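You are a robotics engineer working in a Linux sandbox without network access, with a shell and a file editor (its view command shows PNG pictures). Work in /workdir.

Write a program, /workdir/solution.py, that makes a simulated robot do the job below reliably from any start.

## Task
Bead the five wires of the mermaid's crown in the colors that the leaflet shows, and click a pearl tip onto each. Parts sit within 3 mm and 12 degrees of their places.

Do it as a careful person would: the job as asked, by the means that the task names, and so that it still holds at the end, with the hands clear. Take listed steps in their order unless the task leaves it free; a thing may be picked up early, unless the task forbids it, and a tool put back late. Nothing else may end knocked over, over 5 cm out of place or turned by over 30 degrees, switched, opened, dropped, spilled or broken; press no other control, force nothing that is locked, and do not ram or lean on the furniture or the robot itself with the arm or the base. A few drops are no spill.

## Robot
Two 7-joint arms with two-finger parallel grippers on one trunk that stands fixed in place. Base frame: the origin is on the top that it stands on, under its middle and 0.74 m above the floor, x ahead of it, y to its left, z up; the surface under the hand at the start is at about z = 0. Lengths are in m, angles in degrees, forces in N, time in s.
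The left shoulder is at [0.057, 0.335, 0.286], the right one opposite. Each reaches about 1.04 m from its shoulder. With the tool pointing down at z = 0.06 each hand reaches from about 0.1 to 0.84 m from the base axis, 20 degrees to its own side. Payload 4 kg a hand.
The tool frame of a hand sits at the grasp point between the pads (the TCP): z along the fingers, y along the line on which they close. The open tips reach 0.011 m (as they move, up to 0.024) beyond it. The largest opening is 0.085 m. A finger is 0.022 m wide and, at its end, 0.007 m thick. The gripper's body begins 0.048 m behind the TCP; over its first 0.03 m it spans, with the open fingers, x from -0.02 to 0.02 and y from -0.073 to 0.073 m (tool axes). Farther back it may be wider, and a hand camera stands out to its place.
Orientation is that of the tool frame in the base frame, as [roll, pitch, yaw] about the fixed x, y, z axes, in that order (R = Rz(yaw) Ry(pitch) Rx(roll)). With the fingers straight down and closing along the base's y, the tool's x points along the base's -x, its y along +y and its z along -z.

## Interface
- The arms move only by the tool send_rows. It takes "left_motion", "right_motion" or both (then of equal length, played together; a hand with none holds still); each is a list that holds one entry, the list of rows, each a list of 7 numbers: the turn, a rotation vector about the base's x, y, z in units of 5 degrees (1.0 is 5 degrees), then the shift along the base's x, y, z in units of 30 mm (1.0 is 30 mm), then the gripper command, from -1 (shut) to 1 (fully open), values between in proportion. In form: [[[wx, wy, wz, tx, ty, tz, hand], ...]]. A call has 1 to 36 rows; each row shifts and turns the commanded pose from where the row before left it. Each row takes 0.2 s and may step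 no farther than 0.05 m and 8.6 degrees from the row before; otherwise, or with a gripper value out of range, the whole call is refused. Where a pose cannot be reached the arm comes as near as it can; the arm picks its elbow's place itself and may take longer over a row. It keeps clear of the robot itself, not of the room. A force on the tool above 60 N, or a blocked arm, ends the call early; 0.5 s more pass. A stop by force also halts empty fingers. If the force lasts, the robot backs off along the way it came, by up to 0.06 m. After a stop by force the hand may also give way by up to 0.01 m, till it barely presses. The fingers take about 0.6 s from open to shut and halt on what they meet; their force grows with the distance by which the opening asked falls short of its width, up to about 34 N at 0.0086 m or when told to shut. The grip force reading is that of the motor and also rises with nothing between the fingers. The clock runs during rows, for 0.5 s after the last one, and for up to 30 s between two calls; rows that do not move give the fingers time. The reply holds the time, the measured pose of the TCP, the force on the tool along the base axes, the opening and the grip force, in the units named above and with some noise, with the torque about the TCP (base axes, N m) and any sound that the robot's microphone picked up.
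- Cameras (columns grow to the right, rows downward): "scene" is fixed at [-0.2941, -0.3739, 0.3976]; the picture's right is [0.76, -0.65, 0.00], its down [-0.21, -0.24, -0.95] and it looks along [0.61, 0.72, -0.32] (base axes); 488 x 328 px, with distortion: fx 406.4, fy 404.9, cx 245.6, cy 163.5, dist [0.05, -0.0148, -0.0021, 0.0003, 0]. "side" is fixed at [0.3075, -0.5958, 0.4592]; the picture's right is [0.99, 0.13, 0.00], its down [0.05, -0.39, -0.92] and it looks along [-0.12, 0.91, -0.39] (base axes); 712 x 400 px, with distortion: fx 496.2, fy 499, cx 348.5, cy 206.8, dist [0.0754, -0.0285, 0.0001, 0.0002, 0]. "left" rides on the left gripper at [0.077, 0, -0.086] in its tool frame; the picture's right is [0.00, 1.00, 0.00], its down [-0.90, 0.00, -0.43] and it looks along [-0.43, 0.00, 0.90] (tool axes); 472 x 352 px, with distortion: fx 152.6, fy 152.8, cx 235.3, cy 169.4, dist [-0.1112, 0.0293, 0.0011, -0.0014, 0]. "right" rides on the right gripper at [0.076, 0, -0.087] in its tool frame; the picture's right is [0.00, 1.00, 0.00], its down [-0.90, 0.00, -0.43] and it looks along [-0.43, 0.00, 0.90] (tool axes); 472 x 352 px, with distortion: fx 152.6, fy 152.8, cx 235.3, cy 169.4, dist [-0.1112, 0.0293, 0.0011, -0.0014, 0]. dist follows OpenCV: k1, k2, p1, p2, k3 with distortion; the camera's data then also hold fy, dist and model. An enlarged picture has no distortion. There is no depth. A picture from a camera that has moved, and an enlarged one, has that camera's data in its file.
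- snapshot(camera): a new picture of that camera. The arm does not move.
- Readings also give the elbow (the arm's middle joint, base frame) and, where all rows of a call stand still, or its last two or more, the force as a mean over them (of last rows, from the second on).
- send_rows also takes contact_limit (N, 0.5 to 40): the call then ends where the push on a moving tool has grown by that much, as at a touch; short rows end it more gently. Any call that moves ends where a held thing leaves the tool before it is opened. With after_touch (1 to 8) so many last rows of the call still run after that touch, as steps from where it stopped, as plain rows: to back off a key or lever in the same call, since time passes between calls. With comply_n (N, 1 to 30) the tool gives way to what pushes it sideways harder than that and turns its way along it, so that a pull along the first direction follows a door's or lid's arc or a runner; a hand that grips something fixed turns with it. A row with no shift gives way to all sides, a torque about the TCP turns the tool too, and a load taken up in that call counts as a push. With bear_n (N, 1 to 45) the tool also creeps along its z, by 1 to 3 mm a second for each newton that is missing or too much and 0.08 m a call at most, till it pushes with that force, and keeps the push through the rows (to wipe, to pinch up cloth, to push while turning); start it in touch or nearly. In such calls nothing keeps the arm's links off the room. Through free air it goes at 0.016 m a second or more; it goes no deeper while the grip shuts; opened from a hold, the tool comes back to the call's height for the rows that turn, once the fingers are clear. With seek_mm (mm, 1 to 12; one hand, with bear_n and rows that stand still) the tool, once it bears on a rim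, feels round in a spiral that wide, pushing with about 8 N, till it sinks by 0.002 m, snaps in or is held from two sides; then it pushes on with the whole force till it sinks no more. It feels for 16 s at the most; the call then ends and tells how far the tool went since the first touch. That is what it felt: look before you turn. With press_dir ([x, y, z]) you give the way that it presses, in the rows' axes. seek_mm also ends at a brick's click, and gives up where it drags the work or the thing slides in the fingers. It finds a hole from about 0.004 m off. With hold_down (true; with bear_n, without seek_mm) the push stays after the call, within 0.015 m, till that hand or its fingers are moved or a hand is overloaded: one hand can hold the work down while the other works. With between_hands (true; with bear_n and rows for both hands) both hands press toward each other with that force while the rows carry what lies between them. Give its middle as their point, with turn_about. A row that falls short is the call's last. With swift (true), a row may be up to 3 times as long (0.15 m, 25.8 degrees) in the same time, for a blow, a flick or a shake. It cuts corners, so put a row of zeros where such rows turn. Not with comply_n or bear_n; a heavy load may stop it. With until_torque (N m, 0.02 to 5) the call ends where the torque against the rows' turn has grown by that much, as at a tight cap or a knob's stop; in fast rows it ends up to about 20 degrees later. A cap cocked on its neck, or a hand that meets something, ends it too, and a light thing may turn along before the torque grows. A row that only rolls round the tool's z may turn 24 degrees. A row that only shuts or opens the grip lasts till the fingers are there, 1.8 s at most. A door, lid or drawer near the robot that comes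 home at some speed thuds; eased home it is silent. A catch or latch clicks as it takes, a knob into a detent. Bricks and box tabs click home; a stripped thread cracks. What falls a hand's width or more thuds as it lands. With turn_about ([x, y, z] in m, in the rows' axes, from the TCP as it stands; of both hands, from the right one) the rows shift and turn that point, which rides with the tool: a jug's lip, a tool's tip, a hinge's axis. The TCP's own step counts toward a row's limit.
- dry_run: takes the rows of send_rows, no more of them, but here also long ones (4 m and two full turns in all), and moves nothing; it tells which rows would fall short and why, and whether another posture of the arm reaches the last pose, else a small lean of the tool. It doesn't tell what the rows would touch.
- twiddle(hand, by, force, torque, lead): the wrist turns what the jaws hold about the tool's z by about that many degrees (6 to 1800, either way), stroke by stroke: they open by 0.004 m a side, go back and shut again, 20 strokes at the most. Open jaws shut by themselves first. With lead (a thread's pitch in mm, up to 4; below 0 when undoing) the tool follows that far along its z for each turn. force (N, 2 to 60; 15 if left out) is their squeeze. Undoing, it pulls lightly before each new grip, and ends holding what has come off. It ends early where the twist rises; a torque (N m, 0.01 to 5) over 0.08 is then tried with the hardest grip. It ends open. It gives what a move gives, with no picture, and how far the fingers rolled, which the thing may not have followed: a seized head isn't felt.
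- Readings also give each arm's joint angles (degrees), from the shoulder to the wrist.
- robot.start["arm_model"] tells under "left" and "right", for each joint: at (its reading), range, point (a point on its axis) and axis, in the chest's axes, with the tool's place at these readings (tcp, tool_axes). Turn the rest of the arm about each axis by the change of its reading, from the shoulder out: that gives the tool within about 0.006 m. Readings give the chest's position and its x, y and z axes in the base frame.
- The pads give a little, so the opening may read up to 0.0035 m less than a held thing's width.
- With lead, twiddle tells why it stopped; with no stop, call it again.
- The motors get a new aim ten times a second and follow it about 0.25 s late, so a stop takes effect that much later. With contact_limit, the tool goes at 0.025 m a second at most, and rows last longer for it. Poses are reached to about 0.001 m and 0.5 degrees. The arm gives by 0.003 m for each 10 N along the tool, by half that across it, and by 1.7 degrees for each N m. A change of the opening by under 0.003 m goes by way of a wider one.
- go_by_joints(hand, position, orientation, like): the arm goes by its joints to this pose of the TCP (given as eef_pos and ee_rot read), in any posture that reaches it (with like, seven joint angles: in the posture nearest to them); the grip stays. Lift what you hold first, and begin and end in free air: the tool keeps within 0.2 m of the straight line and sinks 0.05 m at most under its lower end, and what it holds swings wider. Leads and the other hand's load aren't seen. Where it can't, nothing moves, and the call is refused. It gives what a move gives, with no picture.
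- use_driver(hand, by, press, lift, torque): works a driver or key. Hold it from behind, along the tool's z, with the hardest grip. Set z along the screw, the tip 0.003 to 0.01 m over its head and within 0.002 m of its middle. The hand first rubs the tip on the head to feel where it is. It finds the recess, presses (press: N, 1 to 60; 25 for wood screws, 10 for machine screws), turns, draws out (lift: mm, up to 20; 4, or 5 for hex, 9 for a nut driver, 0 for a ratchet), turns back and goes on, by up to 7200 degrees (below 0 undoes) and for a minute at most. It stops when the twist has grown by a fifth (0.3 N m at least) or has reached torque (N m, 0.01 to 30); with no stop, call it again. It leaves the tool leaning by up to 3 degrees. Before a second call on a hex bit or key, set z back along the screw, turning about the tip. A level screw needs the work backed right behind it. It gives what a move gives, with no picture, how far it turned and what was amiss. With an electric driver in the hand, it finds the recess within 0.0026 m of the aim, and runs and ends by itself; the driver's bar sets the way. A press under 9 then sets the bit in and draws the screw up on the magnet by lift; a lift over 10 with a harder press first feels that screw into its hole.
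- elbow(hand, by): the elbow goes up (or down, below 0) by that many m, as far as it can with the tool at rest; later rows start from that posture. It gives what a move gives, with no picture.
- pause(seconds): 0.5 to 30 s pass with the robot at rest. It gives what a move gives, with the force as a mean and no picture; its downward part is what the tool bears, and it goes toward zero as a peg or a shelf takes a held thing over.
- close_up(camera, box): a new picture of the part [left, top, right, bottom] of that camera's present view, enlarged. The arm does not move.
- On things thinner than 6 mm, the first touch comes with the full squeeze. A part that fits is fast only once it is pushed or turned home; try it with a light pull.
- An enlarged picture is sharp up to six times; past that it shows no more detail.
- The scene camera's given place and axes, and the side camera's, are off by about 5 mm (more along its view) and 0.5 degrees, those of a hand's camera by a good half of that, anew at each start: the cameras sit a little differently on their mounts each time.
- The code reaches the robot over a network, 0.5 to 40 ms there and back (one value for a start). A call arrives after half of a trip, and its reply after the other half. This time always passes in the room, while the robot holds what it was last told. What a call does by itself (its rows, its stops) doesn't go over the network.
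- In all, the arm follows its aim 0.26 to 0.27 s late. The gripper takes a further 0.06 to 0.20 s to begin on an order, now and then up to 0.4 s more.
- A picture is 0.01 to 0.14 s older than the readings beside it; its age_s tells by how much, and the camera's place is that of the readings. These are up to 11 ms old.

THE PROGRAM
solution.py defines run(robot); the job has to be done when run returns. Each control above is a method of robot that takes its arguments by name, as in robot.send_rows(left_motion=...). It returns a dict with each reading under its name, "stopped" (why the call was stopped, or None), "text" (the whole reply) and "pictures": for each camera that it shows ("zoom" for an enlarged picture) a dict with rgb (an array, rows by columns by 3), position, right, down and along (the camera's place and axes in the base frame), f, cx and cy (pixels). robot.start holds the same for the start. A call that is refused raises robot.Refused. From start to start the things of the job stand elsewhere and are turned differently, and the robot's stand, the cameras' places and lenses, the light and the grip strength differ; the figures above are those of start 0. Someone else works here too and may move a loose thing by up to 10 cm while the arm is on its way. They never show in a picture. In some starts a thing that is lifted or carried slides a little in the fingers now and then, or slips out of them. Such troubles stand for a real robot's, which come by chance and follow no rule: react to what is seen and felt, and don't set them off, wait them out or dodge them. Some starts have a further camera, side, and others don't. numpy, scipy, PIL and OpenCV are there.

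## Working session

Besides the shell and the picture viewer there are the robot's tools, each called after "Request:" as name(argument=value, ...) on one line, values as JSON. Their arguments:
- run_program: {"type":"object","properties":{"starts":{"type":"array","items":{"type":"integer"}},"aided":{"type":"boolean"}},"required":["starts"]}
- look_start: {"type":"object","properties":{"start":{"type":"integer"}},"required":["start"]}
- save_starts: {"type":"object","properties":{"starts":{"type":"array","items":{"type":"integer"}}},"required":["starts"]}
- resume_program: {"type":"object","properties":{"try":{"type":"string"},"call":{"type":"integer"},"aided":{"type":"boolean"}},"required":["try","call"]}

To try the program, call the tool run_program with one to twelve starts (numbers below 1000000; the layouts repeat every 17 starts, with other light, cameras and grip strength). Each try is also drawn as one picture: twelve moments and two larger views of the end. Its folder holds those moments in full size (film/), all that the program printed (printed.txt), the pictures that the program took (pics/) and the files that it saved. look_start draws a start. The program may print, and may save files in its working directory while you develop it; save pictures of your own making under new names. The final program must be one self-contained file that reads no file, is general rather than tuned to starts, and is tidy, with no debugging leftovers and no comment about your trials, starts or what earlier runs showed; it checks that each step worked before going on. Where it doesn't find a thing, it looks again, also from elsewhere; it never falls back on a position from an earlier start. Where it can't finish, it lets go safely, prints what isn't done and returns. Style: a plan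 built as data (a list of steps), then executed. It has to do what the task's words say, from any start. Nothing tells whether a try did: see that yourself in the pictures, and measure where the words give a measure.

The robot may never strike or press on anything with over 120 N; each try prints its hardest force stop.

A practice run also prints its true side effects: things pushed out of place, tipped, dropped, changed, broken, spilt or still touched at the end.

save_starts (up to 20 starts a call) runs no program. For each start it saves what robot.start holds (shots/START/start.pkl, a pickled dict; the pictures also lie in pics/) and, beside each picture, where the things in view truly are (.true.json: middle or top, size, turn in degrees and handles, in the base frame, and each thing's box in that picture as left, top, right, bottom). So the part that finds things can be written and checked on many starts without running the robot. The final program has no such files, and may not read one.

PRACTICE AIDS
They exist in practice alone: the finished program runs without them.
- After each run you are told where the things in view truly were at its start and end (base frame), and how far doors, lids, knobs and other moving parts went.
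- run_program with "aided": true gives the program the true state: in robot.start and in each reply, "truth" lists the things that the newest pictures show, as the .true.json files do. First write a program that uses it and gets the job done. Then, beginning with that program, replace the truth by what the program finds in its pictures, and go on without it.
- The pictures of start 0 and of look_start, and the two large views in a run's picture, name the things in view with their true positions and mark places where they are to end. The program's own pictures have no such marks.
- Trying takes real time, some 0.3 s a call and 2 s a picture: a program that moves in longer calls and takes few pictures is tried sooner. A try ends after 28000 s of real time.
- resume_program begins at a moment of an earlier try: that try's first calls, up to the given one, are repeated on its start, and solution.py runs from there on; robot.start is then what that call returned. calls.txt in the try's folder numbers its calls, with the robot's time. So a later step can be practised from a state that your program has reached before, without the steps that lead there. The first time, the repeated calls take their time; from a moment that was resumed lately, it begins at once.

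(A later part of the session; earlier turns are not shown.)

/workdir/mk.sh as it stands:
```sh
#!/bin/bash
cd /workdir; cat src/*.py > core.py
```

```bash
cd /workdir && ./mk.sh && python lint.py; sed -n 1,520p core.py
```

```text
unused run 1940
"""Bead the mermaid's crown as its leaflet shows and click a pearl tip onto each wire.

Everything is measured with the hand cameras, by fitting the outlines of known shapes to
enlarged pictures.  Lengths are in metres and angles in degrees.
"""
from contextlib import suppress
from copy import copy
from dataclasses import dataclass, replace
from functools import lru_cache, partial
from heapq import heapify, heappop, heappush, merge
from itertools import chain, islice, product
from math import atan2, cos, degrees, hypot, radians, sin
from typing import NamedTuple

import cv2
import numpy as np
from scipy.spatial.transform import Rotation

cv2.setNumThreads(1)
MM = 1e-3
UP = np.array([0.0, 0.0, 1.0])


# ---------------------------------------------------------------- geometry

def turn(vector):
    """Rotation matrix of a rotation vector given in degrees."""
    return cv2.Rodrigues(np.radians(np.asarray(vector, float)))[0]


def heading(angle):
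    """Level unit vectors that point at the given angles."""
    angle = np.radians(angle)
    return np.stack([np.cos(angle), np.sin(angle), np.zeros_like(angle)], -1)


def bearing(vector):
    return degrees(atan2(vector[1], vector[0]))


def wrap(angle):
    return (angle + 180) % 360 - 180


def unit(vector):
    return vector / np.linalg.norm(vector, axis=-1, keepdims=True)


def apart(a, b):
    """Level distance between two points."""
    return hypot(a[0] - b[0], a[1] - b[1])


def lattice(*values):
    """All combinations of the given coordinate values, one to a row."""
    return np.stack(np.meshgrid(*values, indexing="ij"), -1).reshape(-1, len(values))


def span(reach, step):
    return np.arange(-round(reach / step), round(reach / step) + 1) * step


class Frame(NamedTuple):
    """A place and three axes (the columns of a matrix)."""
    origin: np.ndarray
    axes: np.ndarray

    def outer(self, points):
        return self.origin + np.asarray(points) @ self.axes.T

    def inner(self, points):
        return (np.asarray(points) - self.origin) @ self.axes

    def carry(self, other):
        return Frame(self.outer(other.origin), self.axes @ other.axes)

    def relative(self, other):
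        return Frame(self.inner(other.origin), self.axes.T @ other.axes)

    def nudged(self, change):
        """Shifted along its own axes, tilted about its x and y, then spun about its z."""
        tilt, spin = turn([change[3], change[4], 0]), turn([0, 0, change[5]])
        return self.carry(Frame(np.asarray(change[:3]), tilt @ spin))


class Pose(NamedTuple):
    """A pose of the tool.  Its camera stands towards yaw; a pitch points the fingers that way."""
    x: float
    y: float
    z: float
    yaw: float
    pitch: float

    @property
    def tcp(self):
        return np.array(self[:3])

    @property
    def frame(self):
        return Frame(self.tcp, tool_axes(self.yaw, self.pitch))

    def shifted(self, by):
        return Pose(*(self.tcp + by), self.yaw, self.pitch)

    def raised(self, by):
        return self._replace(z=self.z + by)

    def remoteness(self, other):
        """A length that tells how much movement lies between two poses."""
        angle = hypot(wrap(self.yaw - other.yaw), self.pitch - other.pitch)
        return hypot(apart(self, other), self.z - other.z) + 2 * MM * angle

    @staticmethod
    def placing(tool_point, point, yaw, pitch):
        """The pose that brings a point of the tool frame to a point of the room."""
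        return Pose(*(point - tool_axes(yaw, pitch) @ tool_point), yaw, pitch)


@lru_cache(maxsize=4096)
def tool_axes(yaw, pitch):
    c, s, level, rise = cos(radians(yaw)), sin(radians(yaw)), cos(radians(pitch)), sin(radians(pitch))
    return np.array([[c * level, s, c * rise], [s * level, -c, s * rise], [rise, 0, -level]])


# ---------------------------------------------------------------- pictures and outline fitting

def camera_frame(picture):
    axes = np.column_stack([picture[name] for name in ("right", "down", "along")])
    return Frame(np.array(picture["position"], float), Rotation.from_matrix(axes).as_matrix())


class View:
    """A picture with the place of its camera, and its edges."""

    def __init__(self, picture, camera=None):
        self.rgb = np.asarray(picture["rgb"])
        self.camera = camera or camera_frame(picture)
        self.focal = np.array([picture["f"], picture.get("fy", picture["f"])])
        self.middle = np.array([picture["cx"], picture["cy"]])
        self.bend = picture.get("dist", (0.0, 0.0))[:2]
        colour = self.rgb.astype(np.float32)
        light = cv2.blur(cv2.blur(colour.mean(2), (61, 61)), (61, 61))
        self.even = cv2.GaussianBlur(colour, (0, 0), 0.9) / (light[..., None] + 25)
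        down, right = np.gradient(self.even - cv2.GaussianBlur(self.even, (0, 0), 2.0), axis=(0, 1))
        xx, yy, xy = (cv2.GaussianBlur(t.sum(2), (0, 0), 1.0)
                      for t in (right * right, down * down, right * down))
        self.grain = np.dstack([xx - yy, 2 * xy]) / (xx + yy + 0.018 ** 2)[..., None]
        self.open = np.pad(np.ones(np.array(light.shape) - 6, np.float32), 3)

    def project(self, points, camera=None):
        seen = (camera or self.camera).inner(points)
        flat = np.clip(seen[..., :2] / np.maximum(seen[..., 2:], 1e-3), -2.5, 2.5)
        if any(self.bend):
            spread = (flat ** 2).sum(-1, keepdims=True)
            flat = flat * np.maximum(1 + self.bend[0] * spread + self.bend[1] * spread ** 2, 0.5)
        return flat * self.focal + self.middle

    def from_mount(self, change):
        """The same view with its camera sitting a little differently."""
        view = copy(self)
        view.camera = self.camera.nudged(change)
        return view

    def point_at(self, pixel, height):
        """Where the ray through a pixel of an enlarged picture meets a level plane."""
        ray = self.camera.axes @ np.append((pixel - self.middle) / self.focal, 1)
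        return self.camera.origin + ray * (height - self.camera.origin[2]) / ray[2]

    def shows(self, pixels, margin=3):
        size = np.array(self.rgb.shape[1::-1])
        return ((pixels > margin) & (pixels < size - 1 - margin)).all(-1)

    @staticmethod
    def sample(image, pixels):
        return cv2.remap(image, pixels.astype(np.float32), None, cv2.INTER_LINEAR)

    def cover(self, balls):
        """Disregard what lies behind some balls (x, y, z, radius)."""
        sizes = self.focal[0] * balls[:, 3] / self.camera.inner(balls[:, :3])[:, 2]
        for (column, row), size in zip(self.project(balls[:, :3]), sizes):
            cv2.circle(self.open, (int(column), int(row)), int(size) + 3, 0, -1)
        self.grain *= self.open[..., None]

    def levelled(self, height, cell):
        """The same picture as if taken straight down, with square cells on a level plane."""
        corners = lattice(*([0, size] for size in self.rgb.shape[1::-1]))
        plan = np.array([self.point_at(corner, height) - self.camera.origin for corner in corners])
        low, high = np.clip(plan.min(0), -0.5, 0.5), np.clip(plan.max(0), -0.5, 0.5)
        xs, ys = np.meshgrid(np.arange(low[0], high[0], cell), np.arange(high[1], low[1], -cell))
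        pixels = self.project(self.camera.origin + np.dstack([xs, ys, np.full_like(xs, low[2])]))
        rgb = cv2.remap(self.rgb, pixels.astype(np.float32), None, cv2.INTER_LINEAR,
                        borderMode=cv2.BORDER_REPLICATE)
        picture = dict(rgb=rgb, f=-low[2] / cell, cx=-low[0] / cell, cy=high[1] / cell)
        return View(picture, Frame(self.camera.origin, tool_axes(0, 0))), self.shows(pixels)

    def normals(self, points, tangents):
        along = self.project(points + 0.1 * MM * unit(tangents)) - self.project(points)
        return unit(along[:, ::-1] * [1, -1] + 1e-12)

    def agreement(self, points, tangents, shifts):
        """For each shift of an outline, how well the picture's edges run along it (-1 to 1)."""
        x, y = self.normals(points, tangents).T
        wanted = np.column_stack([x * x - y * y, 2 * x * y])
        blocks = np.array_split(shifts, 1 + len(shifts) * len(points) // 100000)
        return np.concatenate([
            (self.sample(self.grain, self.project(points + block[:, None])) * wanted).sum(2).mean(1)
            for block in blocks])

    def edges(self, pixels, normals, reach):
        """The edge nearest to each pixel along its normal, and how clear that edge is."""
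        steps = np.arange(-reach - 1, reach + 1.01, 0.5)
        line = self.sample(self.even, pixels[:, None] + normals[:, None] * steps[:, None])
        slope, steps = np.linalg.norm(line[:, 2:] - line[:, :-2], axis=2), steps[2:-2]
        before, here, after = slope[:, :-2], slope[:, 1:-1], slope[:, 2:]
        peaks = (here >= after) & (here > before)
        best = np.argmax(peaks * np.sqrt(here) * np.exp(-(steps / reach) ** 2), 1)
        a, b, c = (side[np.arange(len(best)), best] for side in (before, here, after))
        offset = steps[best] + 0.25 * np.clip((a - c) / np.minimum(a - 2 * b + c, -1e-9), -1, 1)
        clear = peaks.any(1) * self.sample(self.open, pixels[None])[0] * b ** 2 / (b ** 2 + 0.02 ** 2)
        return pixels + normals * offset[:, None], clear


class Fit(NamedTuple):
    frame: Frame
    score: float
    mount_change: np.ndarray


def scan(views, outline, frame, shifts):
    """The shift of a shape that suits the views best, and how well it does."""
    total = 0
    for view in views:
        points, tangents = outline(frame.inner(view.camera.origin))
        total = total + view.agreement(frame.outer(points), tangents @ frame.axes.T, shifts)
    return shifts[np.argmax(total)], total.max() / len(views)


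def fit(views, outline, frame, leeway, reaches, shifts=None):
    """Draw a shape's outline onto the edges in the views, starting from a frame.

    The leeway tells how far the shape (six numbers) and the camera's mount (six more, if
    given) may be off.  Shifts, one for each view, tell where to begin the search in it.
    """
    leeway = np.pad(np.asarray(leeway, float), (0, 12 - len(leeway)))
    free = np.eye(12)[leeway > 0] * leeway
    change = np.zeros(len(free))

    def drawn(view, points, change):
        values = change @ free
        return view.project(frame.nudged(values[:6]).outer(points), view.camera.nudged(values[6:]))

    def misses(marks, change):
        return np.concatenate([((drawn(view, points, change) - found) * normals).sum(1)
                               for view, points, normals, found, _ in marks])

    for reach in reaches:
        marks, now = [], frame.nudged((change @ free)[:6])
        for index, view in enumerate(views):
            points, tangents = outline(now.inner(view.camera.origin))
            normals = view.normals(now.outer(points), tangents @ now.axes.T)
            if shifts is None:
                found, clear = view.edges(drawn(view, points, change), normals, reach)
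            else:
                found, clear = view.project(now.outer(points) + shifts[index]), np.ones(len(points))
            marks.append((view, points, normals, found, clear))
        clear = np.concatenate([mark[4] for mark in marks])
        miss = misses(marks, change)
        slopes = np.column_stack([(misses(marks, change + step) - miss) / 1e-3
                                  for step in 1e-3 * np.eye(len(change))])
        step, doubt = np.zeros(len(change)), (0.3 + 0.2 * reach if shifts is None else 1e3)
        for _ in range(6):
            weighted = slopes.T * clear / (1 + ((miss + slopes @ step) / doubt) ** 2) ** 2
            step = -np.linalg.solve(weighted @ slopes + np.eye(len(step)), weighted @ miss + change)
        change, shifts = change + step, None
    score = np.mean(clear * np.exp(-misses(marks, change) ** 2))
    return Fit(frame.nudged((change @ free)[:6]), float(score), (change @ free)[6:])


def ring(radius, height, angles):
    """Points and tangents on a level circle."""
    return radius * heading(angles) + height * UP, heading(angles + 90)


def line(start, end, count):
    return np.linspace(start, end, count), np.tile(np.subtract(end, start), (count, 1))


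def joined(pieces):
    return tuple(np.vstack(column) for column in zip(*pieces))


# ---------------------------------------------------------------- the crown
# Its frame lies in the middle of the band, level with the wires' collars, x to the middle wire.

COLLAR_HEIGHT, COLLAR_RADIUS = 40 * MM, 5.65 * MM
BAND_TOP, BAND_INSIDE, BAND_OUTSIDE = -2.2 * MM, 49.65 * MM, 52.35 * MM
STAND_RADIUS, STAND_HEIGHT, CUSHION_HEIGHT = 67.5 * MM, 20 * MM, 35 * MM
BRACKETS = np.array([[0, 79, 0], [0, -79, 0]]) * MM
WIRE_FEET = 51.05 * MM * heading(38.0 * np.arange(-2, 3))
WIRE_LENGTHS = np.array([22, 48, 56, 48, 22]) * MM
WIRE_RADIUS, WIRE_END = 1.33 * MM, 8 * MM


def wire_outline(eye, length, stack):
    """A wire that stands at the origin: its collar or its topmost part, and what is bare of it."""
    away, covered = bearing(-eye), sum(kind.height for kind in stack)
    if stack:
        middle = (covered - stack[-1].height / 2) * UP
        points, tangents = stack[-1].outline(eye - middle)
        pieces = [(points[:64:3] + middle, tangents[:64:3])]
    else:
        pieces = [ring(COLLAR_RADIUS, 0, away + np.r_[-100:-25:10, 30:101:10])]
    if covered < length:
        end, across = (length - MM) * UP, heading(away + 90)
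        axes = np.array([across, unit(np.cross(end - eye, across)), UP])
        points, tangents = ring(WIRE_RADIUS, 0, np.arange(15, 170, 25.0))
        pieces.append((end + points @ axes, tangents @ axes))
        if hypot(*eye[:2]) > 0.15 * (eye[2] - length):
            pieces += [line(side + (covered + 3 * MM) * UP, side + end, int((length - covered) / (2 * MM)))
                       for side in (WIRE_RADIUS * across, -WIRE_RADIUS * across)]
    return joined(pieces)


def crown_outline(eye, stacks=((),) * len(WIRE_FEET)):
    pieces = []
    for foot, length, stack in zip(WIRE_FEET, WIRE_LENGTHS, stacks):
        points, tangents = wire_outline(eye - foot, length, stack)
        pieces.append((points + foot, tangents))
    angles = np.arange(0, 360, 3.0)
    points = BAND_INSIDE * heading(angles)
    bare = np.linalg.norm(points[:, None] - WIRE_FEET, axis=2).min(1) > 9 * MM
    facing = ((eye - points) * heading(angles)).sum(1)
    pieces.append(ring(BAND_INSIDE, BAND_TOP, angles[bare & (facing > 5 * MM)]))
    pieces.append(ring(BAND_OUTSIDE, BAND_TOP, angles[bare & (facing < -5 * MM)]))
    return joined(pieces)


def spot_crown(views):
    """Roughly where a warm-coloured ring lies round a dark velvet middle, or None."""
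    cell = 4 * MM
    xs, ys = np.arange(0.0, 0.7, cell), np.arange(-0.7, 0.7, cell)
    plane = lattice(xs, ys, [0.025]).reshape(len(xs), len(ys), 3)
    across, along = np.meshgrid(span(0.07, cell), span(0.07, cell))
    radius = np.hypot(across, along)
    masks = [radius < 0.03] + [(radius > 0.048) & (radius < 0.064) & (a * across > 0) & (b * along > 0)
                               for a, b in product((-1, 1), repeat=2)]
    total = 0
    for view in views:
        red, _, blue = cv2.split(view.sample(view.rgb.astype(np.float32), view.project(plane)))
        warmth = (red - blue) / (red + blue + 10)
        middle, *quarters = (cv2.filter2D(warmth, -1, mask / mask.sum()) for mask in masks)
        total = total + np.maximum(np.sort(quarters, axis=0)[:2].mean(0) - middle, 0) ** 2
    best = np.unravel_index(np.argmax(total), total.shape)
    return plane[best] if total[best] > 0.2 ** 2 else None


def measure_crown(views, near):
    """Fit the crown and the error of the camera's mount to views from several sides."""
    start = np.array([near[0], near[1], COLLAR_HEIGHT])
    coarse, fine = (lattice(span(reach, step), span(reach, step), [0.0])
                    for reach, step in ((20 * MM, 1.5 * MM), (8 * MM, 0.75 * MM)))
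    band = Frame(start, np.eye(3))
    middles = [start + scan([view], lambda eye: ring(51 * MM, BAND_TOP, np.arange(0, 360, 5.0)),
                            band, coarse)[0] for view in views]
    nearby = lattice(span(2 * MM, MM), span(2 * MM, MM), [0.0])
    yaw = max(np.arange(0, 360, 2.0), key=lambda yaw: sum(
        scan([view], crown_outline, Frame(middle, turn([0, 0, yaw])), nearby)[1]
        for view, middle in zip(views[:3], middles)))
    frame = Frame(np.median(middles, axis=0), turn([0, 0, yaw]))
    shifts = [scan([view], crown_outline, frame, fine)[0] for view in views]
    leeway = [0.01, 0.01, MM, 0, 0, 3] + [3 * MM] * 3 + [0.4] * 3
    return fit(views, crown_outline, frame, leeway, (6, 5, 4, 3, 2, 2), shifts)


def track_crown(view, crown, stacks):
    """The crown as it stands now, for it can turn and has some play on its stand."""
    outline = partial(crown_outline, stacks=stacks)
    shifts = lattice(span(1.5 * MM, 0.5 * MM), span(1.5 * MM, 0.5 * MM), [0.0])
    trials = []
    for yaw in span(24, 0.75):
        axes = crown.axes @ turn([0, 0, yaw])
        shift, score = scan([view], outline, Frame(crown.origin, axes), shifts)
        trials.append((score - 0.001 * abs(yaw), Frame(crown.origin + shift, axes)))
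    start = max(trials, key=lambda trial: trial[0])[1]
    found = fit([view], outline, start, [MM, MM, 0, 0, 0, 1], (3, 2, 2))
    points = found.frame.outer(outline(found.frame.inner(view.camera.origin))[0])
    shown = view.sample(view.open, view.project(points)[None]).mean()
    return found._replace(score=found.score / shown if shown > 0.15 else 0.0)

# ---------------------------------------------------------------- beads and pearl tips
# A part's frame lies in its middle, with z along its hole and towards a tip's point.

class Kind:
    """A sort of part.

    Ink is the saturation above which the leaflet draws it as new rather than faded.  Its
    shape is given as rings of (radius, height) in mm.
    """

    def __init__(self, name, hue, ink, facets, rings, two_ended=True):
        self.name, self.hue, self.ink, self.facets, self.two_ended = name, hue, ink, facets, two_ended
        rings = np.array(rings + [(r, -z) for r, z in rings if two_ended]) * MM
        self.corners = np.vstack([ring(r, z, np.arange(facets) * 360 / facets)[0] for r, z in rings])
        self.radius, self.height = rings[:, 0].max(), np.ptp(rings[:, 1])

    def outline(self, eye):
        towards = unit(eye)
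        across = unit(np.cross(towards, np.eye(3)[np.argmin(abs(towards))]))
        rays = self.corners - eye
        flat = rays @ np.column_stack([across, np.cross(towards, across)]) / (rays @ towards)[:, None]
        order = cv2.convexHull(flat.astype(np.float32), returnPoints=False)[:, 0]
        order = np.append(order, order[0])
        length = np.append(0, np.cumsum(np.linalg.norm(np.diff(flat[order], axis=0), axis=1)))
        marks, hull = (np.arange(64) + 0.5) / 64 * length[-1], self.corners[order]
        pieces = [(np.column_stack([np.interp(marks, length, column) for column in hull.T]),
                   np.diff(hull, axis=0)[np.searchsorted(length, marks) - 1])]
        if towards[2] < -0.5 or (towards[2] > 0.5 and self.two_ended):
            mouth = np.sign(towards[2]) * (self.height / 2 - 0.6 * MM)
            pieces.append(ring(2.3 * MM, mouth, np.arange(0, 360, 30.0)))
        return joined(pieces)

    def spins(self):
        """The turns about its hole that are worth telling apart."""
        return (0, 180 / self.facets) if self.facets < 20 else (0,)


BEADS = [Kind("purple bead", 263, 0.35, 8, [(5, 7), (7.5, 4.05)]),
         Kind("teal bead", 189, 0.43, 32, [(5.85, 8), (7.3, 5.5), (7.95, 3), (8, 0.5)]),
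         Kind("yellow bead", 45, 0.47, 12, [(6.8, 5), (9, 4.05)]),
         Kind("pink bead", 325, 0.3, 32, [(4.5, 6), (5.95, 5.2), (6.9, 4), (7, 2)]),
         Kind("green bead", 115, 0.42, 32, [(4.5, 6), (5.95, 5.2), (6.9, 4), (7, 2)])]
PEARL_TIP = Kind("pearl tip", None, None, 32, [(5, -9), (6.6, -7), (6.85, -4), (6.9, -1), (6.2, 2),
                                               (5.05, 5), (2.5, 7.6), (0.4, 9)], two_ended=False)
PART_LEVEL = 8 * MM


@dataclass(eq=False)
class Part:
    """A part in the room or in the tool's frame, and how well its outline was seen there."""
    kind: Kind
    frame: Frame
    score: float = 1.0

    @property
    def middle(self):
        return self.frame.origin

    @property
    def axis(self):
        return self.frame.axes[:, 2]

    @property
    def tilt(self):
        rise = abs(self.axis[2]) if self.kind.two_ended else self.axis[2]
        return np.degrees(np.arccos(np.clip(rise, -1, 1)))

    @property
    def stands(self):
        return self.tilt < 13

    def extent(self, direction):
        """How far it reaches from its middle in a direction."""
        return float(np.max(self.kind.corners @ (self.frame.axes.T @ direction)))

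    def carried_by(self, tool):
        return replace(self, frame=tool.carry(self.frame))

    def relative_to(self, tool):
        return replace(self, frame=tool.relative(self.frame))


def hue_and_depth(rgb, white):
    """Hue in degrees and saturation from 0 to 1, once the camera's colour cast is taken out."""
    hsv = cv2.cvtColor((rgb / white).astype(np.float32).reshape(-1, 1, 3), cv2.COLOR_RGB2HSV)
    return hsv[:, 0, 0].reshape(rgb.shape[:-1]), hsv[:, 0, 1].reshape(rgb.shape[:-1])


def white_of(view):
    pixels = view.rgb.reshape(-1, 3).astype(float)
    return np.median(pixels[pixels.sum(1) >= np.percentile(pixels.sum(1), 70)], axis=0)


def kind_by_colour(view, middle, white):
    """The sort of part that has the colour seen round a point, or None."""
    spots = middle + lattice(span(4 * MM, MM), span(4 * MM, MM), [0.0]) @ view.camera.axes.T
    colours = view.sample(view.rgb, view.project(spots)[None])[0] / white
    deepest = np.argsort(np.ptp(colours, axis=1))[len(colours) // 2:]
    hue, depth = hue_and_depth(colours[deepest].mean(0), 1.0)
    if depth < 0.22:
        return PEARL_TIP if colours.mean() > 0.3 else None
    return next((kind for kind in BEADS if abs(wrap(hue - kind.hue)) < 17), None)


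def hole_shown(view, part):
    """How plainly the hole shows where the part should turn it to the camera, from 0 to 1."""
    facing = unit(part.frame.inner(view.camera.origin))[2]
    if not (facing < -0.3 or (facing > 0.3 and part.kind.two_ended)):
        return 0.0
    angles, end = np.arange(0, 360, 20.0), np.sign(facing) * part.kind.height / 2
    hole, face = (view.sample(view.even, view.project(part.frame.outer(
        np.vstack([ring(radius * MM, share * end, angles)[0] for radius in radii])))[None])[0]
        for radii, share in (((0.7, 1.4), 0.9), ((3.2, 3.8), 1.0)))
    usual = np.median(face, axis=0)
    inside, around = (np.linalg.norm(colours - usual, axis=1) / np.linalg.norm(usual)
                      for colours in (hole, face))
    return float(np.clip((np.percentile(inside, 30) - np.percentile(around, 40)) / 0.25, 0, 1))


def settle_part(views, guess, shifts, leeway):
    """Fit a part to the views, after trying the given shifts of the guess."""
    kind = guess.kind
    pixel = np.linalg.norm(guess.middle - views[0].camera.origin) / views[0].focal[0]
    middle = guess.middle + scan(views, kind.outline, guess.frame, shifts)[0]
    fits = (fit(views, kind.outline, Frame(middle, guess.frame.axes @ turn([0, 0, spin])), leeway,
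                np.array([1.0, 0.75, 0.6, 0.5]) * max(2.5, 0.9 * MM / pixel))
            for spin in kind.spins())
    best = max(fits, key=lambda found: found.score)
    return Part(kind, best.frame, best.score)
```

```bash
cd /workdir && sed -n 520,990p core.py
```

```text
def is_seen(view, part, white, clarity):
    """Whether a part shows, with its colour and its outline, right where it is thought to be."""
    found = settle_part([view], part, lattice(*[span(1.5 * MM, 0.5 * MM)] * 3), [0.5 * MM] * 3 + [3, 3, 10])
    return found.score > clarity and kind_by_colour(view, found.middle, white) is part.kind


def measure_part(views, guess):
    """The place and attitude of a loose part, from close views out of different directions."""
    def holes(part):
        return np.mean([hole_shown(view, part) for view in views])

    def settled(middle, axes, reach):
        shifts = lattice(span(reach, 0.75 * MM), span(reach, 0.75 * MM), span(reach, 1.5 * MM))
        return settle_part(views, Part(kind, Frame(middle, axes)), shifts,
                           [2 * MM] * 3 + [8, 8, 10] + [0.3 * MM] * 2)

    kind, best = guess.kind, guess
    tilts = [(25, 60), (55, 30), (90, 20)] + ([] if kind.two_ended else [(110, 20), (135, 30)])
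    attitudes = [turn(tilt * heading(way)) for tilt, step in tilts for way in range(0, 360, step)]
    for _ in range(2):
        start = best.middle
        best = settled(start, np.eye(3), 9 * MM)
        if best.score < 0.6 or not best.stands or (kind.two_ended and holes(best) < 0.9):
            best = max([best] + [settled(best.middle, axes, 3 * MM) for axes in attitudes],
                       key=lambda part: part.score + 0.15 * holes(part) + 0.04 * part.stands)
        if apart(best.middle, start) < 7 * MM:
            break
    return replace(best, frame=Frame(best.middle, np.eye(3))) if best.stands else best


def measure_held(view, tool, held):
    """How a part sits between the fingers, given in the tool's frame like the guess.

    One view tells little of its distance, so a shift is put down mostly to a slide along the
    fingers, and a lean is believed only where it shows clearly.
    """
    slide = np.array([[1 / 3, 0, 1], [0, 1, 0]])
    shifts = lattice(span(9 * MM, 0.5 * MM), span(MM, 0.5 * MM)) @ slide @ tool.axes.T

    def trial(lean):
        guess = Part(held.kind, tool.carry(Frame(held.middle, turn([0, lean, 0]) @ held.frame.axes)))
        found = settle_part([view], guess, shifts, [0.1 * MM] * 3 + [2, 2, 10])
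        change = 0.012 * np.linalg.norm(found.middle - guess.middle) / MM + 0.002 * abs(lean)
        return found.score + 0.15 * hole_shown(view, found) - change - (0.1 if lean else 0), found

    return max(map(trial, span(36, 9)), key=lambda entry: entry[0])[1].relative_to(tool)


def stands_alone(view, part, white):
    """False for a round detail of something larger that has the part's colour."""
    if part.kind is PEARL_TIP:
        return True
    around = part.middle + ring(part.kind.radius + 5 * MM, 0, np.arange(0, 360, 10.0))[0]
    hue, depth = hue_and_depth(view.sample(view.rgb, view.project(around)[None])[0], white)
    return np.mean((abs(wrap(hue - part.kind.hue)) < 20) & (depth > 0.3)) < 0.15


def spot_parts(view, white, floor, in_sight):
    """The parts on a level floor, seen from above.  in_sight tells which points lie open to view."""
    cell = 0.7 * MM
    plan, shown = view.levelled(floor + PART_LEVEL, cell)
    across, down = np.meshgrid(span(11 * MM, cell), span(11 * MM, cell))
    weight = np.exp(-((np.hypot(across, down) - 7.5 * MM) / (1.2 * MM)) ** 2)
    twice = 2 * np.arctan2(down, across)
    roundness = sum(cv2.filter2D(plan.grain[..., index], -1, weight * wave(twice) / weight.sum())
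                    for index, wave in enumerate((np.cos, np.sin)))
    inside = cv2.erode(shown.astype(np.uint8), np.ones((25, 25)), borderValue=0) > 0
    peaks = (roundness == cv2.dilate(roundness, np.ones((21, 21)))) & (roundness > 0.27) & inside
    shifts = lattice(span(5 * MM, cell), span(5 * MM, cell), [0.0])
    parts = []
    for row, column in np.argwhere(peaks):
        middle = plan.point_at(np.array([column, row]), floor + PART_LEVEL)
        kind = kind_by_colour(view, middle, white)
        if kind:
            part = settle_part([view], Part(kind, Frame(middle, np.eye(3))), shifts, [2 * MM, 2 * MM])
            part.score = (part.score + roundness[row, column]) / 2
            if (part.score > 0.39 and in_sight(part.middle)
                    and kind_by_colour(view, part.middle, white) is kind
                    and (floor or stands_alone(view, part, white))):
                parts.append(part)
    return parts


def surface_at(view, points, white):
    """For points on the table: whether something coloured shows there, and whether it is bare."""
    pixels = view.project(points)[None]
    colour = view.sample(cv2.medianBlur(view.rgb, 7), pixels)[0]
    coloured = (hue_and_depth(colour, white)[1] > 0.35) & ((colour / white).max(1) > 0.25)
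    edges = cv2.dilate(cv2.blur(np.linalg.norm(view.grain, axis=2), (7, 7)), np.ones((17, 17)))
    return coloured, ~coloured & (view.sample(edges, pixels)[0] < 0.3)


# ---------------------------------------------------------------- the leaflet and the wall
# The leaflet's frame lies in the middle of its lower edge, x to its right and y up the page.

PAGE_HALF, PAGE_HEIGHT, PAGE_SLOPE = 0.212, 0.303, 60.0
PANEL, PANEL_CORNER = np.array([0.1015, 0.1313]), np.array([-0.203, 0.0084])
BEAD_PANELS = [(1, 1), (2, 1), (3, 1), (0, 0)]


def leaflet_outline(_eye):
    left, bottom = PANEL_CORNER
    top = bottom + 2 * PANEL[1]
    uprights = [(x, 0, PAGE_HEIGHT) for x in (-PAGE_HALF, PAGE_HALF)]
    uprights += [(left + k * PANEL[0], bottom, top) for k in range(5)]
    return joined([line((x, low, 0), (x, high, 0), 14) for x, low, high in uprights]
                  + [line((left, y, 0), (-left, y, 0), 20)
                     for y in (0, bottom + PANEL[1], top, PAGE_HEIGHT)])


def find_leaflet(view, crown):
    """The leaflet that leans behind the crown."""
    def leaning(yaw, origin):
        return Frame(origin, turn([0, 0, yaw - 90]) @ turn([PAGE_SLOPE, 0, 0]))

    start = np.array([crown[0] + 0.18, crown[1], 2 * MM])
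    shifts = lattice(span(0.09, 4 * MM), span(0.16, 4 * MM), [0.0])
    trials = {yaw: scan([view], leaflet_outline, leaning(yaw, start), shifts) for yaw in span(24, 1.5)}
    yaw = max(trials, key=lambda yaw: trials[yaw][1])
    return refine_leaflet([view], leaning(yaw, start + trials[yaw][0]))


def refine_leaflet(views, leaflet):
    shifts = lattice(span(9 * MM, MM), span(12 * MM, MM), span(3 * MM, 1.5 * MM))
    start = Frame(leaflet.origin + scan(views, leaflet_outline, leaflet, shifts)[0], leaflet.axes)
    return fit(views, leaflet_outline, start, [5 * MM] * 3 + [1.0] * 3, (4, 3, 2, 2))


def panel_points(leaflet, panel, step):
    """The points of a panel's drawing, below its list of parts, as rows of an upright picture."""
    across, up = np.meshgrid(np.arange(0, PANEL[0], step), np.arange(0.1, 0.01, -step))
    corner = PANEL_CORNER + PANEL * panel
    return leaflet.outer(np.dstack([corner[0] + across, corner[1] + up, np.zeros_like(up)]))


def new_beads(view, leaflet, panel):
    """The beads that a panel draws in full colour, as (distance from its left edge, kind)."""
    step = 0.5 * MM
    drawing = view.sample(view.rgb, view.project(panel_points(leaflet, panel, step)))
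    hue, depth = hue_and_depth(drawing, np.percentile(drawing, 75, axis=(0, 1)))
    beads = []
    for kind in BEADS:
        inked = ((abs(wrap(hue - kind.hue)) < 20) & (depth > kind.ink)).astype(np.uint8)
        solid = cv2.morphologyEx(inked, cv2.MORPH_OPEN, np.ones((9, 9), np.uint8))
        _, _, sizes, middles = cv2.connectedComponentsWithStats(solid)
        beads += [(middle[0] * step, kind) for size, middle in zip(sizes[1:], middles[1:])
                  if size[cv2.CC_STAT_AREA] * step ** 2 > (6 * MM) ** 2]
    return sorted(beads, key=lambda bead: bead[0])


def read_pattern(layers):
    """(wire, kind) in the leaflet's order, or None if the beads read do not fill the wires."""
    columns = np.array([place for place, _ in layers[0]])
    if len(columns) != len(WIRE_FEET):
        return None
    pattern = [(int(np.argmin(abs(columns - place))), kind) for layer in layers for place, kind in layer]
    heights = [sum(kind.height for on, kind in pattern if on == wire) for wire in range(len(columns))]
    return pattern if np.all(abs(WIRE_LENGTHS - WIRE_END - heights) < 3 * MM) else None


def find_wall(view, crown):
    """The long straight edge where the table ends on the left, as a frame with y into the wall."""
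    start = np.array([crown[0], crown[1], 0.0])
    shifts = lattice([0.0], np.arange(0.35, 0.8, 3 * MM), [0.0])
    trials = {yaw: scan([view], lambda _eye: line((-0.25, 0, 0), (0.3, 0, 0), 60),
                        Frame(start, turn([0, 0, yaw])), shifts) for yaw in span(20, 0.5)}
    yaw = max(trials, key=lambda yaw: trials[yaw][1])
    return Frame(start + trials[yaw][0], turn([0, 0, yaw])) if trials[yaw][1] > 0.5 else None



# ---------------------------------------------------------------- the arms

UPPER_ARM, FOREARM, WRIST, SHOULDER_HEIGHT, ELBOW_RADIUS = 0.4208, 0.3143, 0.31, 0.286, 0.07
WRIST_RANGE, GREATEST_TWIST, GREATEST_BEND = (0.258, 0.722), 135, 112
FULL_OPENING, FINGER_END, PAD_HALF = 0.085, 24 * MM, 11 * MM


class Trouble(Exception):
    """A step cannot be done."""


class Mishap(Exception):
    """Something did not go as planned, but the step can be tried again."""


@lru_cache
def hand_balls(width):
    """Balls (x, y, z, radius) in the tool's frame that cover the hand at an opening."""
    half = width / 2 / MM
    finger = [(x, half + radius, z, radius)
              for z, radius, xs in ((20.5, 3.5, (-8, 0, 8)), (14, 4.5, (-7, 0, 7)),
                                    (6, 6.5, (-5, 5)), (-4, 9, (-3, 3))) for x in xs]
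    finger += [(0, half + 11, -15, 14), (0, half / 2 + 30, -32, 20), (0, half / 4 + 42, -56, 26),
               (0, 15, -68, 25), (58, 28, -150, 32)]
    body = [(x, 0, z, radius) for x, z, radius in ((-41, -96, 22), (-41, -114, 22), (50, -105, 26),
                                                   (80, -100, 30))]
    body += [(0, 0, z, 48) for z in range(-120, -300, -40)] + [(0, 0, -WRIST / MM, 58)]
    return np.array(finger + [(x, -y, z, radius) for x, y, z, radius in finger] + body) * MM


class Linkage:
    """The joints of an arm and where they put its tool."""

    def __init__(self, model):
        chest = SHOULDER_HEIGHT * UP
        self.known, self.limits = np.array(model["at"]), np.array(model["range"])
        self.points, self.axes = model["point"] + chest, unit(np.array(model["axis"]))
        self.tool = Frame(model["tcp"] + chest, np.array(model["tool_axes"]).T)

    def place(self, joints):
        """The tool's frame, a point on the axis of each joint, and these axes."""
        moved, points, axes = Frame(np.zeros(3), np.eye(3)), [], []
        for point, axis, angle in zip(self.points, self.axes, joints - self.known):
            points.append(moved.outer(point))
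            axes.append(moved.axes @ axis)
            rotation = turn(axis * angle)
            moved = moved.carry(Frame(point - rotation @ point, rotation))
        return moved.carry(self.tool), np.array(points), np.array(axes)

    def elbow(self, joints):
        return self.place(joints)[1][3]

    def allows(self, joints):
        spare = np.minimum(joints - self.limits[:, 0], self.limits[:, 1] - joints)
        return np.all(spare > [12, 3, 12, 1, 12, 1, 12])

    def approach(self, joints, goal):
        """The least change of the joints that brings the tool to a nearby frame, as rows do."""
        for _ in range(2):
            tool, points, axes = self.place(joints)
            slopes = np.hstack([np.cross(axes, tool.origin - points), axes])
            error = np.append(goal.origin - tool.origin, cv2.Rodrigues(goal.axes @ tool.axes.T)[0])
            change = slopes @ np.linalg.solve(slopes.T @ slopes + 1e-5 * np.eye(6), error)
            joints = joints + np.degrees(change)
        return joints

    def posture(self, upper_arm, forearm, goal):
        """The joints for these links in an upright plane, with the wrist turned least."""
        swing = bearing(upper_arm + forearm)
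        first, second = (degrees(atan2(link @ heading(swing), link[2])) for link in (upper_arm, forearm))
        joints = np.array([swing * self.axes[0, 2], first, 0, (second - first) % 360, 0, 0, 0])
        straight, _, axes = self.place(joints)
        basis = np.column_stack([np.cross(axes[5], axes[4]), axes[5], axes[4]])
        rest = basis.T @ goal.axes @ straight.axes.T @ basis
        side = 1 if rest[0, 2] >= 0 else -1
        joints[4:] = np.degrees([atan2(side * rest[1, 2], side * rest[0, 2]),
                                 side * np.arccos(np.clip(rest[2, 2], -1, 1)),
                                 atan2(side * rest[2, 1], -side * rest[2, 0]) * np.sign(axes[6] @ axes[4])])
        return self.approach(joints, goal)


class Arm:
    """One arm with its gripper and its camera."""

    def __init__(self, robot, side):
        self.robot, self.side = robot, side
        self.linkage = Linkage(robot.start["arm_model"][side])
        self.shoulder = np.append(self.linkage.points[0, :2], SHOULDER_HEIGHT)
        self.note(robot.start)
        self.lens = View(robot.start["pictures"][side])
        self.mount = self.tool.relative(self.lens.camera)
        self.white = white_of(self.lens)
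        self.width = FULL_OPENING
        self.calibrated = False
        self.held = self.grip = self.carried_to = None

    def note(self, reply):
        """Take over the readings of a reply."""
        def reading(name):
            return np.array(reply[f"{self.side}_{name}"], float)

        axes = Rotation.from_euler("xyz", reading("ee_rot"), degrees=True).as_matrix()
        yaw = bearing(axes[:, 1]) + 90
        pitch = np.degrees(np.arctan2(axes[:, 2] @ heading(yaw), -axes[2, 2]))
        self.tool = Frame(reading("eef_pos"), axes)
        self.pose = Pose(*self.tool.origin, yaw, pitch)
        self.opening, self.elbow = float(reading("opening")), reading("elbow")
        self.joints = reading("joint angles")
        self.stopped, self.heard_click = reply.get("stopped"), "snap" in reply.get("text", "")

    # ---- what the arm can do

    @staticmethod
    def wrist(pose):
        return pose.tcp - WRIST * tool_axes(pose.yaw, pose.pitch)[:, 2]

    def polar(self, pose):
        """The wrist's distance and bearing from the base, and the tool's yaw from that bearing."""
        wrist = self.wrist(pose) - self.shoulder
        return hypot(*wrist[:2]), bearing(wrist), wrap(pose.yaw - bearing(wrist))

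    def elbow_for(self, pose):
        """Where the raised elbow stands in a pose, or None if that is out of reach."""
        wrist = self.wrist(pose) - self.shoulder
        far = np.linalg.norm(wrist)
        if not WRIST_RANGE[0] < far < WRIST_RANGE[1]:
            return None
        rise = np.arcsin(wrist[2] / far) + np.arccos(
            (UPPER_ARM ** 2 + far ** 2 - FOREARM ** 2) / (2 * UPPER_ARM * far))
        elbow = UPPER_ARM * (np.cos(rise) * heading(bearing(wrist)) + np.sin(rise) * UP)
        straightness = (wrist - elbow) @ pose.frame.axes[:, 2] / FOREARM
        return self.shoulder + elbow if straightness > cos(radians(GREATEST_BEND)) else None

    def strain(self, pose):
        """A cost for working with a twisted wrist or near the ends of the arm's reach."""
        wrist = (self.wrist(pose) - self.shoulder).tolist()
        far, swing = hypot(*wrist), bearing(wrist)
        twist = wrap(pose.yaw - swing)
        spare = min(far - WRIST_RANGE[0], WRIST_RANGE[1] - far)
        if spare < 0 or abs(twist) > GREATEST_TWIST or abs(swing) > 125:
            return np.inf
        return (twist / 150) ** 2 + max(0.0, 1 - spare / 0.025)

    def posture(self, pose):
        elbow = self.elbow_for(pose)
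        return self.linkage.posture(elbow - self.shoulder, self.wrist(pose) - elbow, pose.frame)

    def rehearse(self, joints, legs):
        """The joints row by row along some legs, or None if they would whirl or reach a limit."""
        course = [joints]
        for pose in self.paced(legs, 0.02, 4):
            course.append(self.linkage.approach(course[-1], pose.frame))
            if abs(course[-1] - course[-2]).max() > 12 or not self.linkage.allows(course[-1]):
                return None
        return course

    @staticmethod
    def balls(tool, elbow, width):
        """Balls (x, y, z, radius) that cover the hand and the forearm."""
        hand = hand_balls(round(width, 3))
        forearm = np.linspace([*tool.outer([0, 0, -WRIST]), 0.05], [*elbow, ELBOW_RADIUS], 5)[1:]
        return np.vstack([np.column_stack([tool.outer(hand[:, :3]), hand[:, 3]]), forearm])

    def arc(self, start, goal):
        """Poses from start to goal that swing the wrist round the base."""
        ends = np.array([(*self.polar(pose), pose.pitch, pose.z) for pose in (start, goal)])
        count = 2 + int(np.max(abs(ends[1] - ends[0]) / [0.015, 2, 8, 4, 0.03]))
        poses = []
        for far, swing, twist, pitch, z in np.linspace(*ends, count):
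            wrist = self.shoulder + far * heading(swing)
            poses.append(Pose.placing([0, 0, -WRIST], wrist, swing + twist, pitch)._replace(z=z))
        return poses

    def can_follow(self, legs):
        """Ask the robot whether it can go along these legs."""
        poses = [pose for leg in legs for pose in leg]
        picked = [poses[round(i)] for i in np.linspace(0, len(poses) - 1, min(len(poses), 30))]
        answer = self.robot.dry_run(**self.motion(self.rows(picked)))["text"]
        return "fall short" not in answer

    # ---- moving

    def motion(self, rows):
        return {f"{self.side}_motion": [rows]}

    def rows(self, poses):
        frames = [Frame(self.pose.tcp, self.tool.axes)] + [pose.frame for pose in poses]
        return [[*map(float, Rotation.from_matrix(b.axes @ a.axes.T).as_rotvec(degrees=True) / 5),
                 *map(float, (b.origin - a.origin) / 0.03), float(2 * self.width / FULL_OPENING - 1)]
                for a, b in zip(frames, frames[1:])]

    @staticmethod
    def paced(legs, pace, turning=7.5):
        """Poses one row apart along some legs, with a gentle start and end to each."""
        poses = []
        for leg in map(np.array, legs):
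            leg[:, 3] = np.unwrap(leg[:, 3], period=360)
            steps = np.diff(leg, axis=0)
            length = np.cumsum(np.append(0, np.maximum(np.linalg.norm(steps[:, :3], axis=1) / pace,
                                                       np.linalg.norm(steps[:, 3:], axis=1) / turning)))
            if length[-1] > 0.01:
                shares = np.r_[0.4, np.ones(int(length[-1] + 0.2)), 0.4] if length[-1] > 0.5 else np.ones(1)
                marks = np.cumsum(shares) / shares.sum() * length[-1]
                poses += [Pose(*values) for values in zip(*(np.interp(marks, length, c) for c in leg.T))]
        return poses

    def command(self, control, **arguments):
        """Use a control that moves the arm; False if it was stopped."""
        self.note(control(**arguments))
        if self.grip:
            self.carried_to = self.tool.outer(self.held.middle)
            if abs(self.opening - self.grip) > 2.5 * MM:
                self.grip = None
                raise Mishap(f"the {self.held.kind.name} has slipped from the fingertips")
        return not self.stopped

    def send(self, rows, **options):
        """Play rows; False if they were stopped.

        Rows go on from where the arm was last aimed.  The arm comes to rest a little beside
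        that point each time, so the pose that is kept follows the readings only in part.
        """
        rows = np.array(rows)
        pieces = 1 + (np.linalg.norm(rows[:, :3], axis=1) // 1.7).astype(int)
        rows[:, :6] /= pieces[:, None]
        rows = np.repeat(rows, pieces, axis=0)
        for first in range(0, len(rows), 36):
            batch = rows[first:first + 36]
            aim = self.pose.tcp + 0.03 * batch[:, 3:6].sum(0)
            if not self.command(self.robot.send_rows, **self.motion(batch.tolist()), **options):
                return False
            miss = aim - self.pose.tcp
            if np.linalg.norm(miss) < 2.5 * MM:
                self.pose = self.pose.shifted(0.7 * miss if batch[:, :6].any() else miss)
        return True

    def follow(self, legs, pace=0.045):
        """Go along the legs and come to rest."""
        poses = self.paced(legs, min(pace, 0.03) if self.held else pace)
        if not self.send(self.rows(poses + [legs[-1][-1]] * 3)):
            raise Mishap(f"the {self.side} arm was stopped: {self.stopped}")

    def swing(self, joints):
        """Take the joints to these angles in short stages."""
        stages = np.linspace(self.joints, joints, 2 + int(abs(joints - self.joints)[:6].max() / 35))[1:]
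        for like in stages:
            tool = self.linkage.place(like)[0]
            angles = Rotation.from_matrix(tool.axes).as_euler("xyz", degrees=True)
            if not self.command(self.robot.go_by_joints, hand=self.side, position=tool.origin.tolist(),
                                orientation=angles.tolist(), like=like.tolist()):
                raise Mishap(f"the {self.side} arm was stopped: {self.stopped}")

    def swing_to(self, pose):
        """Go by the joints to a pose in free air, or back again if anything goes wrong."""
        start = self.joints
        try:
            self.swing(self.posture(pose))
        except (Mishap, self.robot.Refused):
            self.swing(start)
            raise

    def move(self, goal):
        self.follow([[self.pose, goal]], 0.02)

    def feel_towards(self, goal, limit, pace=2.5 * MM):
        """Go straight to the goal unless the force grows by the limit; True at such a touch."""
        count = int(np.linalg.norm(goal.tcp - self.pose.tcp) / pace) + 1
        poses = [self.pose.shifted(share * (goal.tcp - self.pose.tcp))
                 for share in np.arange(1, count + 1) / count]
        return not self.send(self.rows(poses), contact_limit=limit)

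    def set_width(self, width):
        self.width = width
        self.send([[0.0] * 6 + [float(2 * width / FULL_OPENING - 1)]] * 3)

    # ---- looking

    def look(self, point, zoom=6.0):
        """An enlarged picture round a point."""
        camera = self.tool.carry(self.mount)
        size = np.array(self.lens.rgb.shape[1::-1])
        half = size / zoom / 2
        middle = np.clip(self.lens.project(point, camera), half, size - half)
        box = [int(round(value)) for value in (*(middle - half), *(middle + half))]
        return View(self.robot.close_up(camera=self.side, box=box)["pictures"]["zoom"], camera)

    def look_wide(self):
        picture = self.robot.snapshot(camera=self.side)["pictures"][self.side]
        return View(picture, self.tool.carry(self.mount))

    def own_bulk(self):
        """Balls that cover what the camera sees of the hand and of a held part."""
        balls = hand_balls(round(self.opening, 3))
        balls = balls[balls[:, 2] > -70 * MM]
        if self.held:
            balls = np.vstack([balls, [*self.held.middle, 10 * MM]])
        return np.column_stack([self.tool.outer(balls[:, :3]), balls[:, 3]])
```

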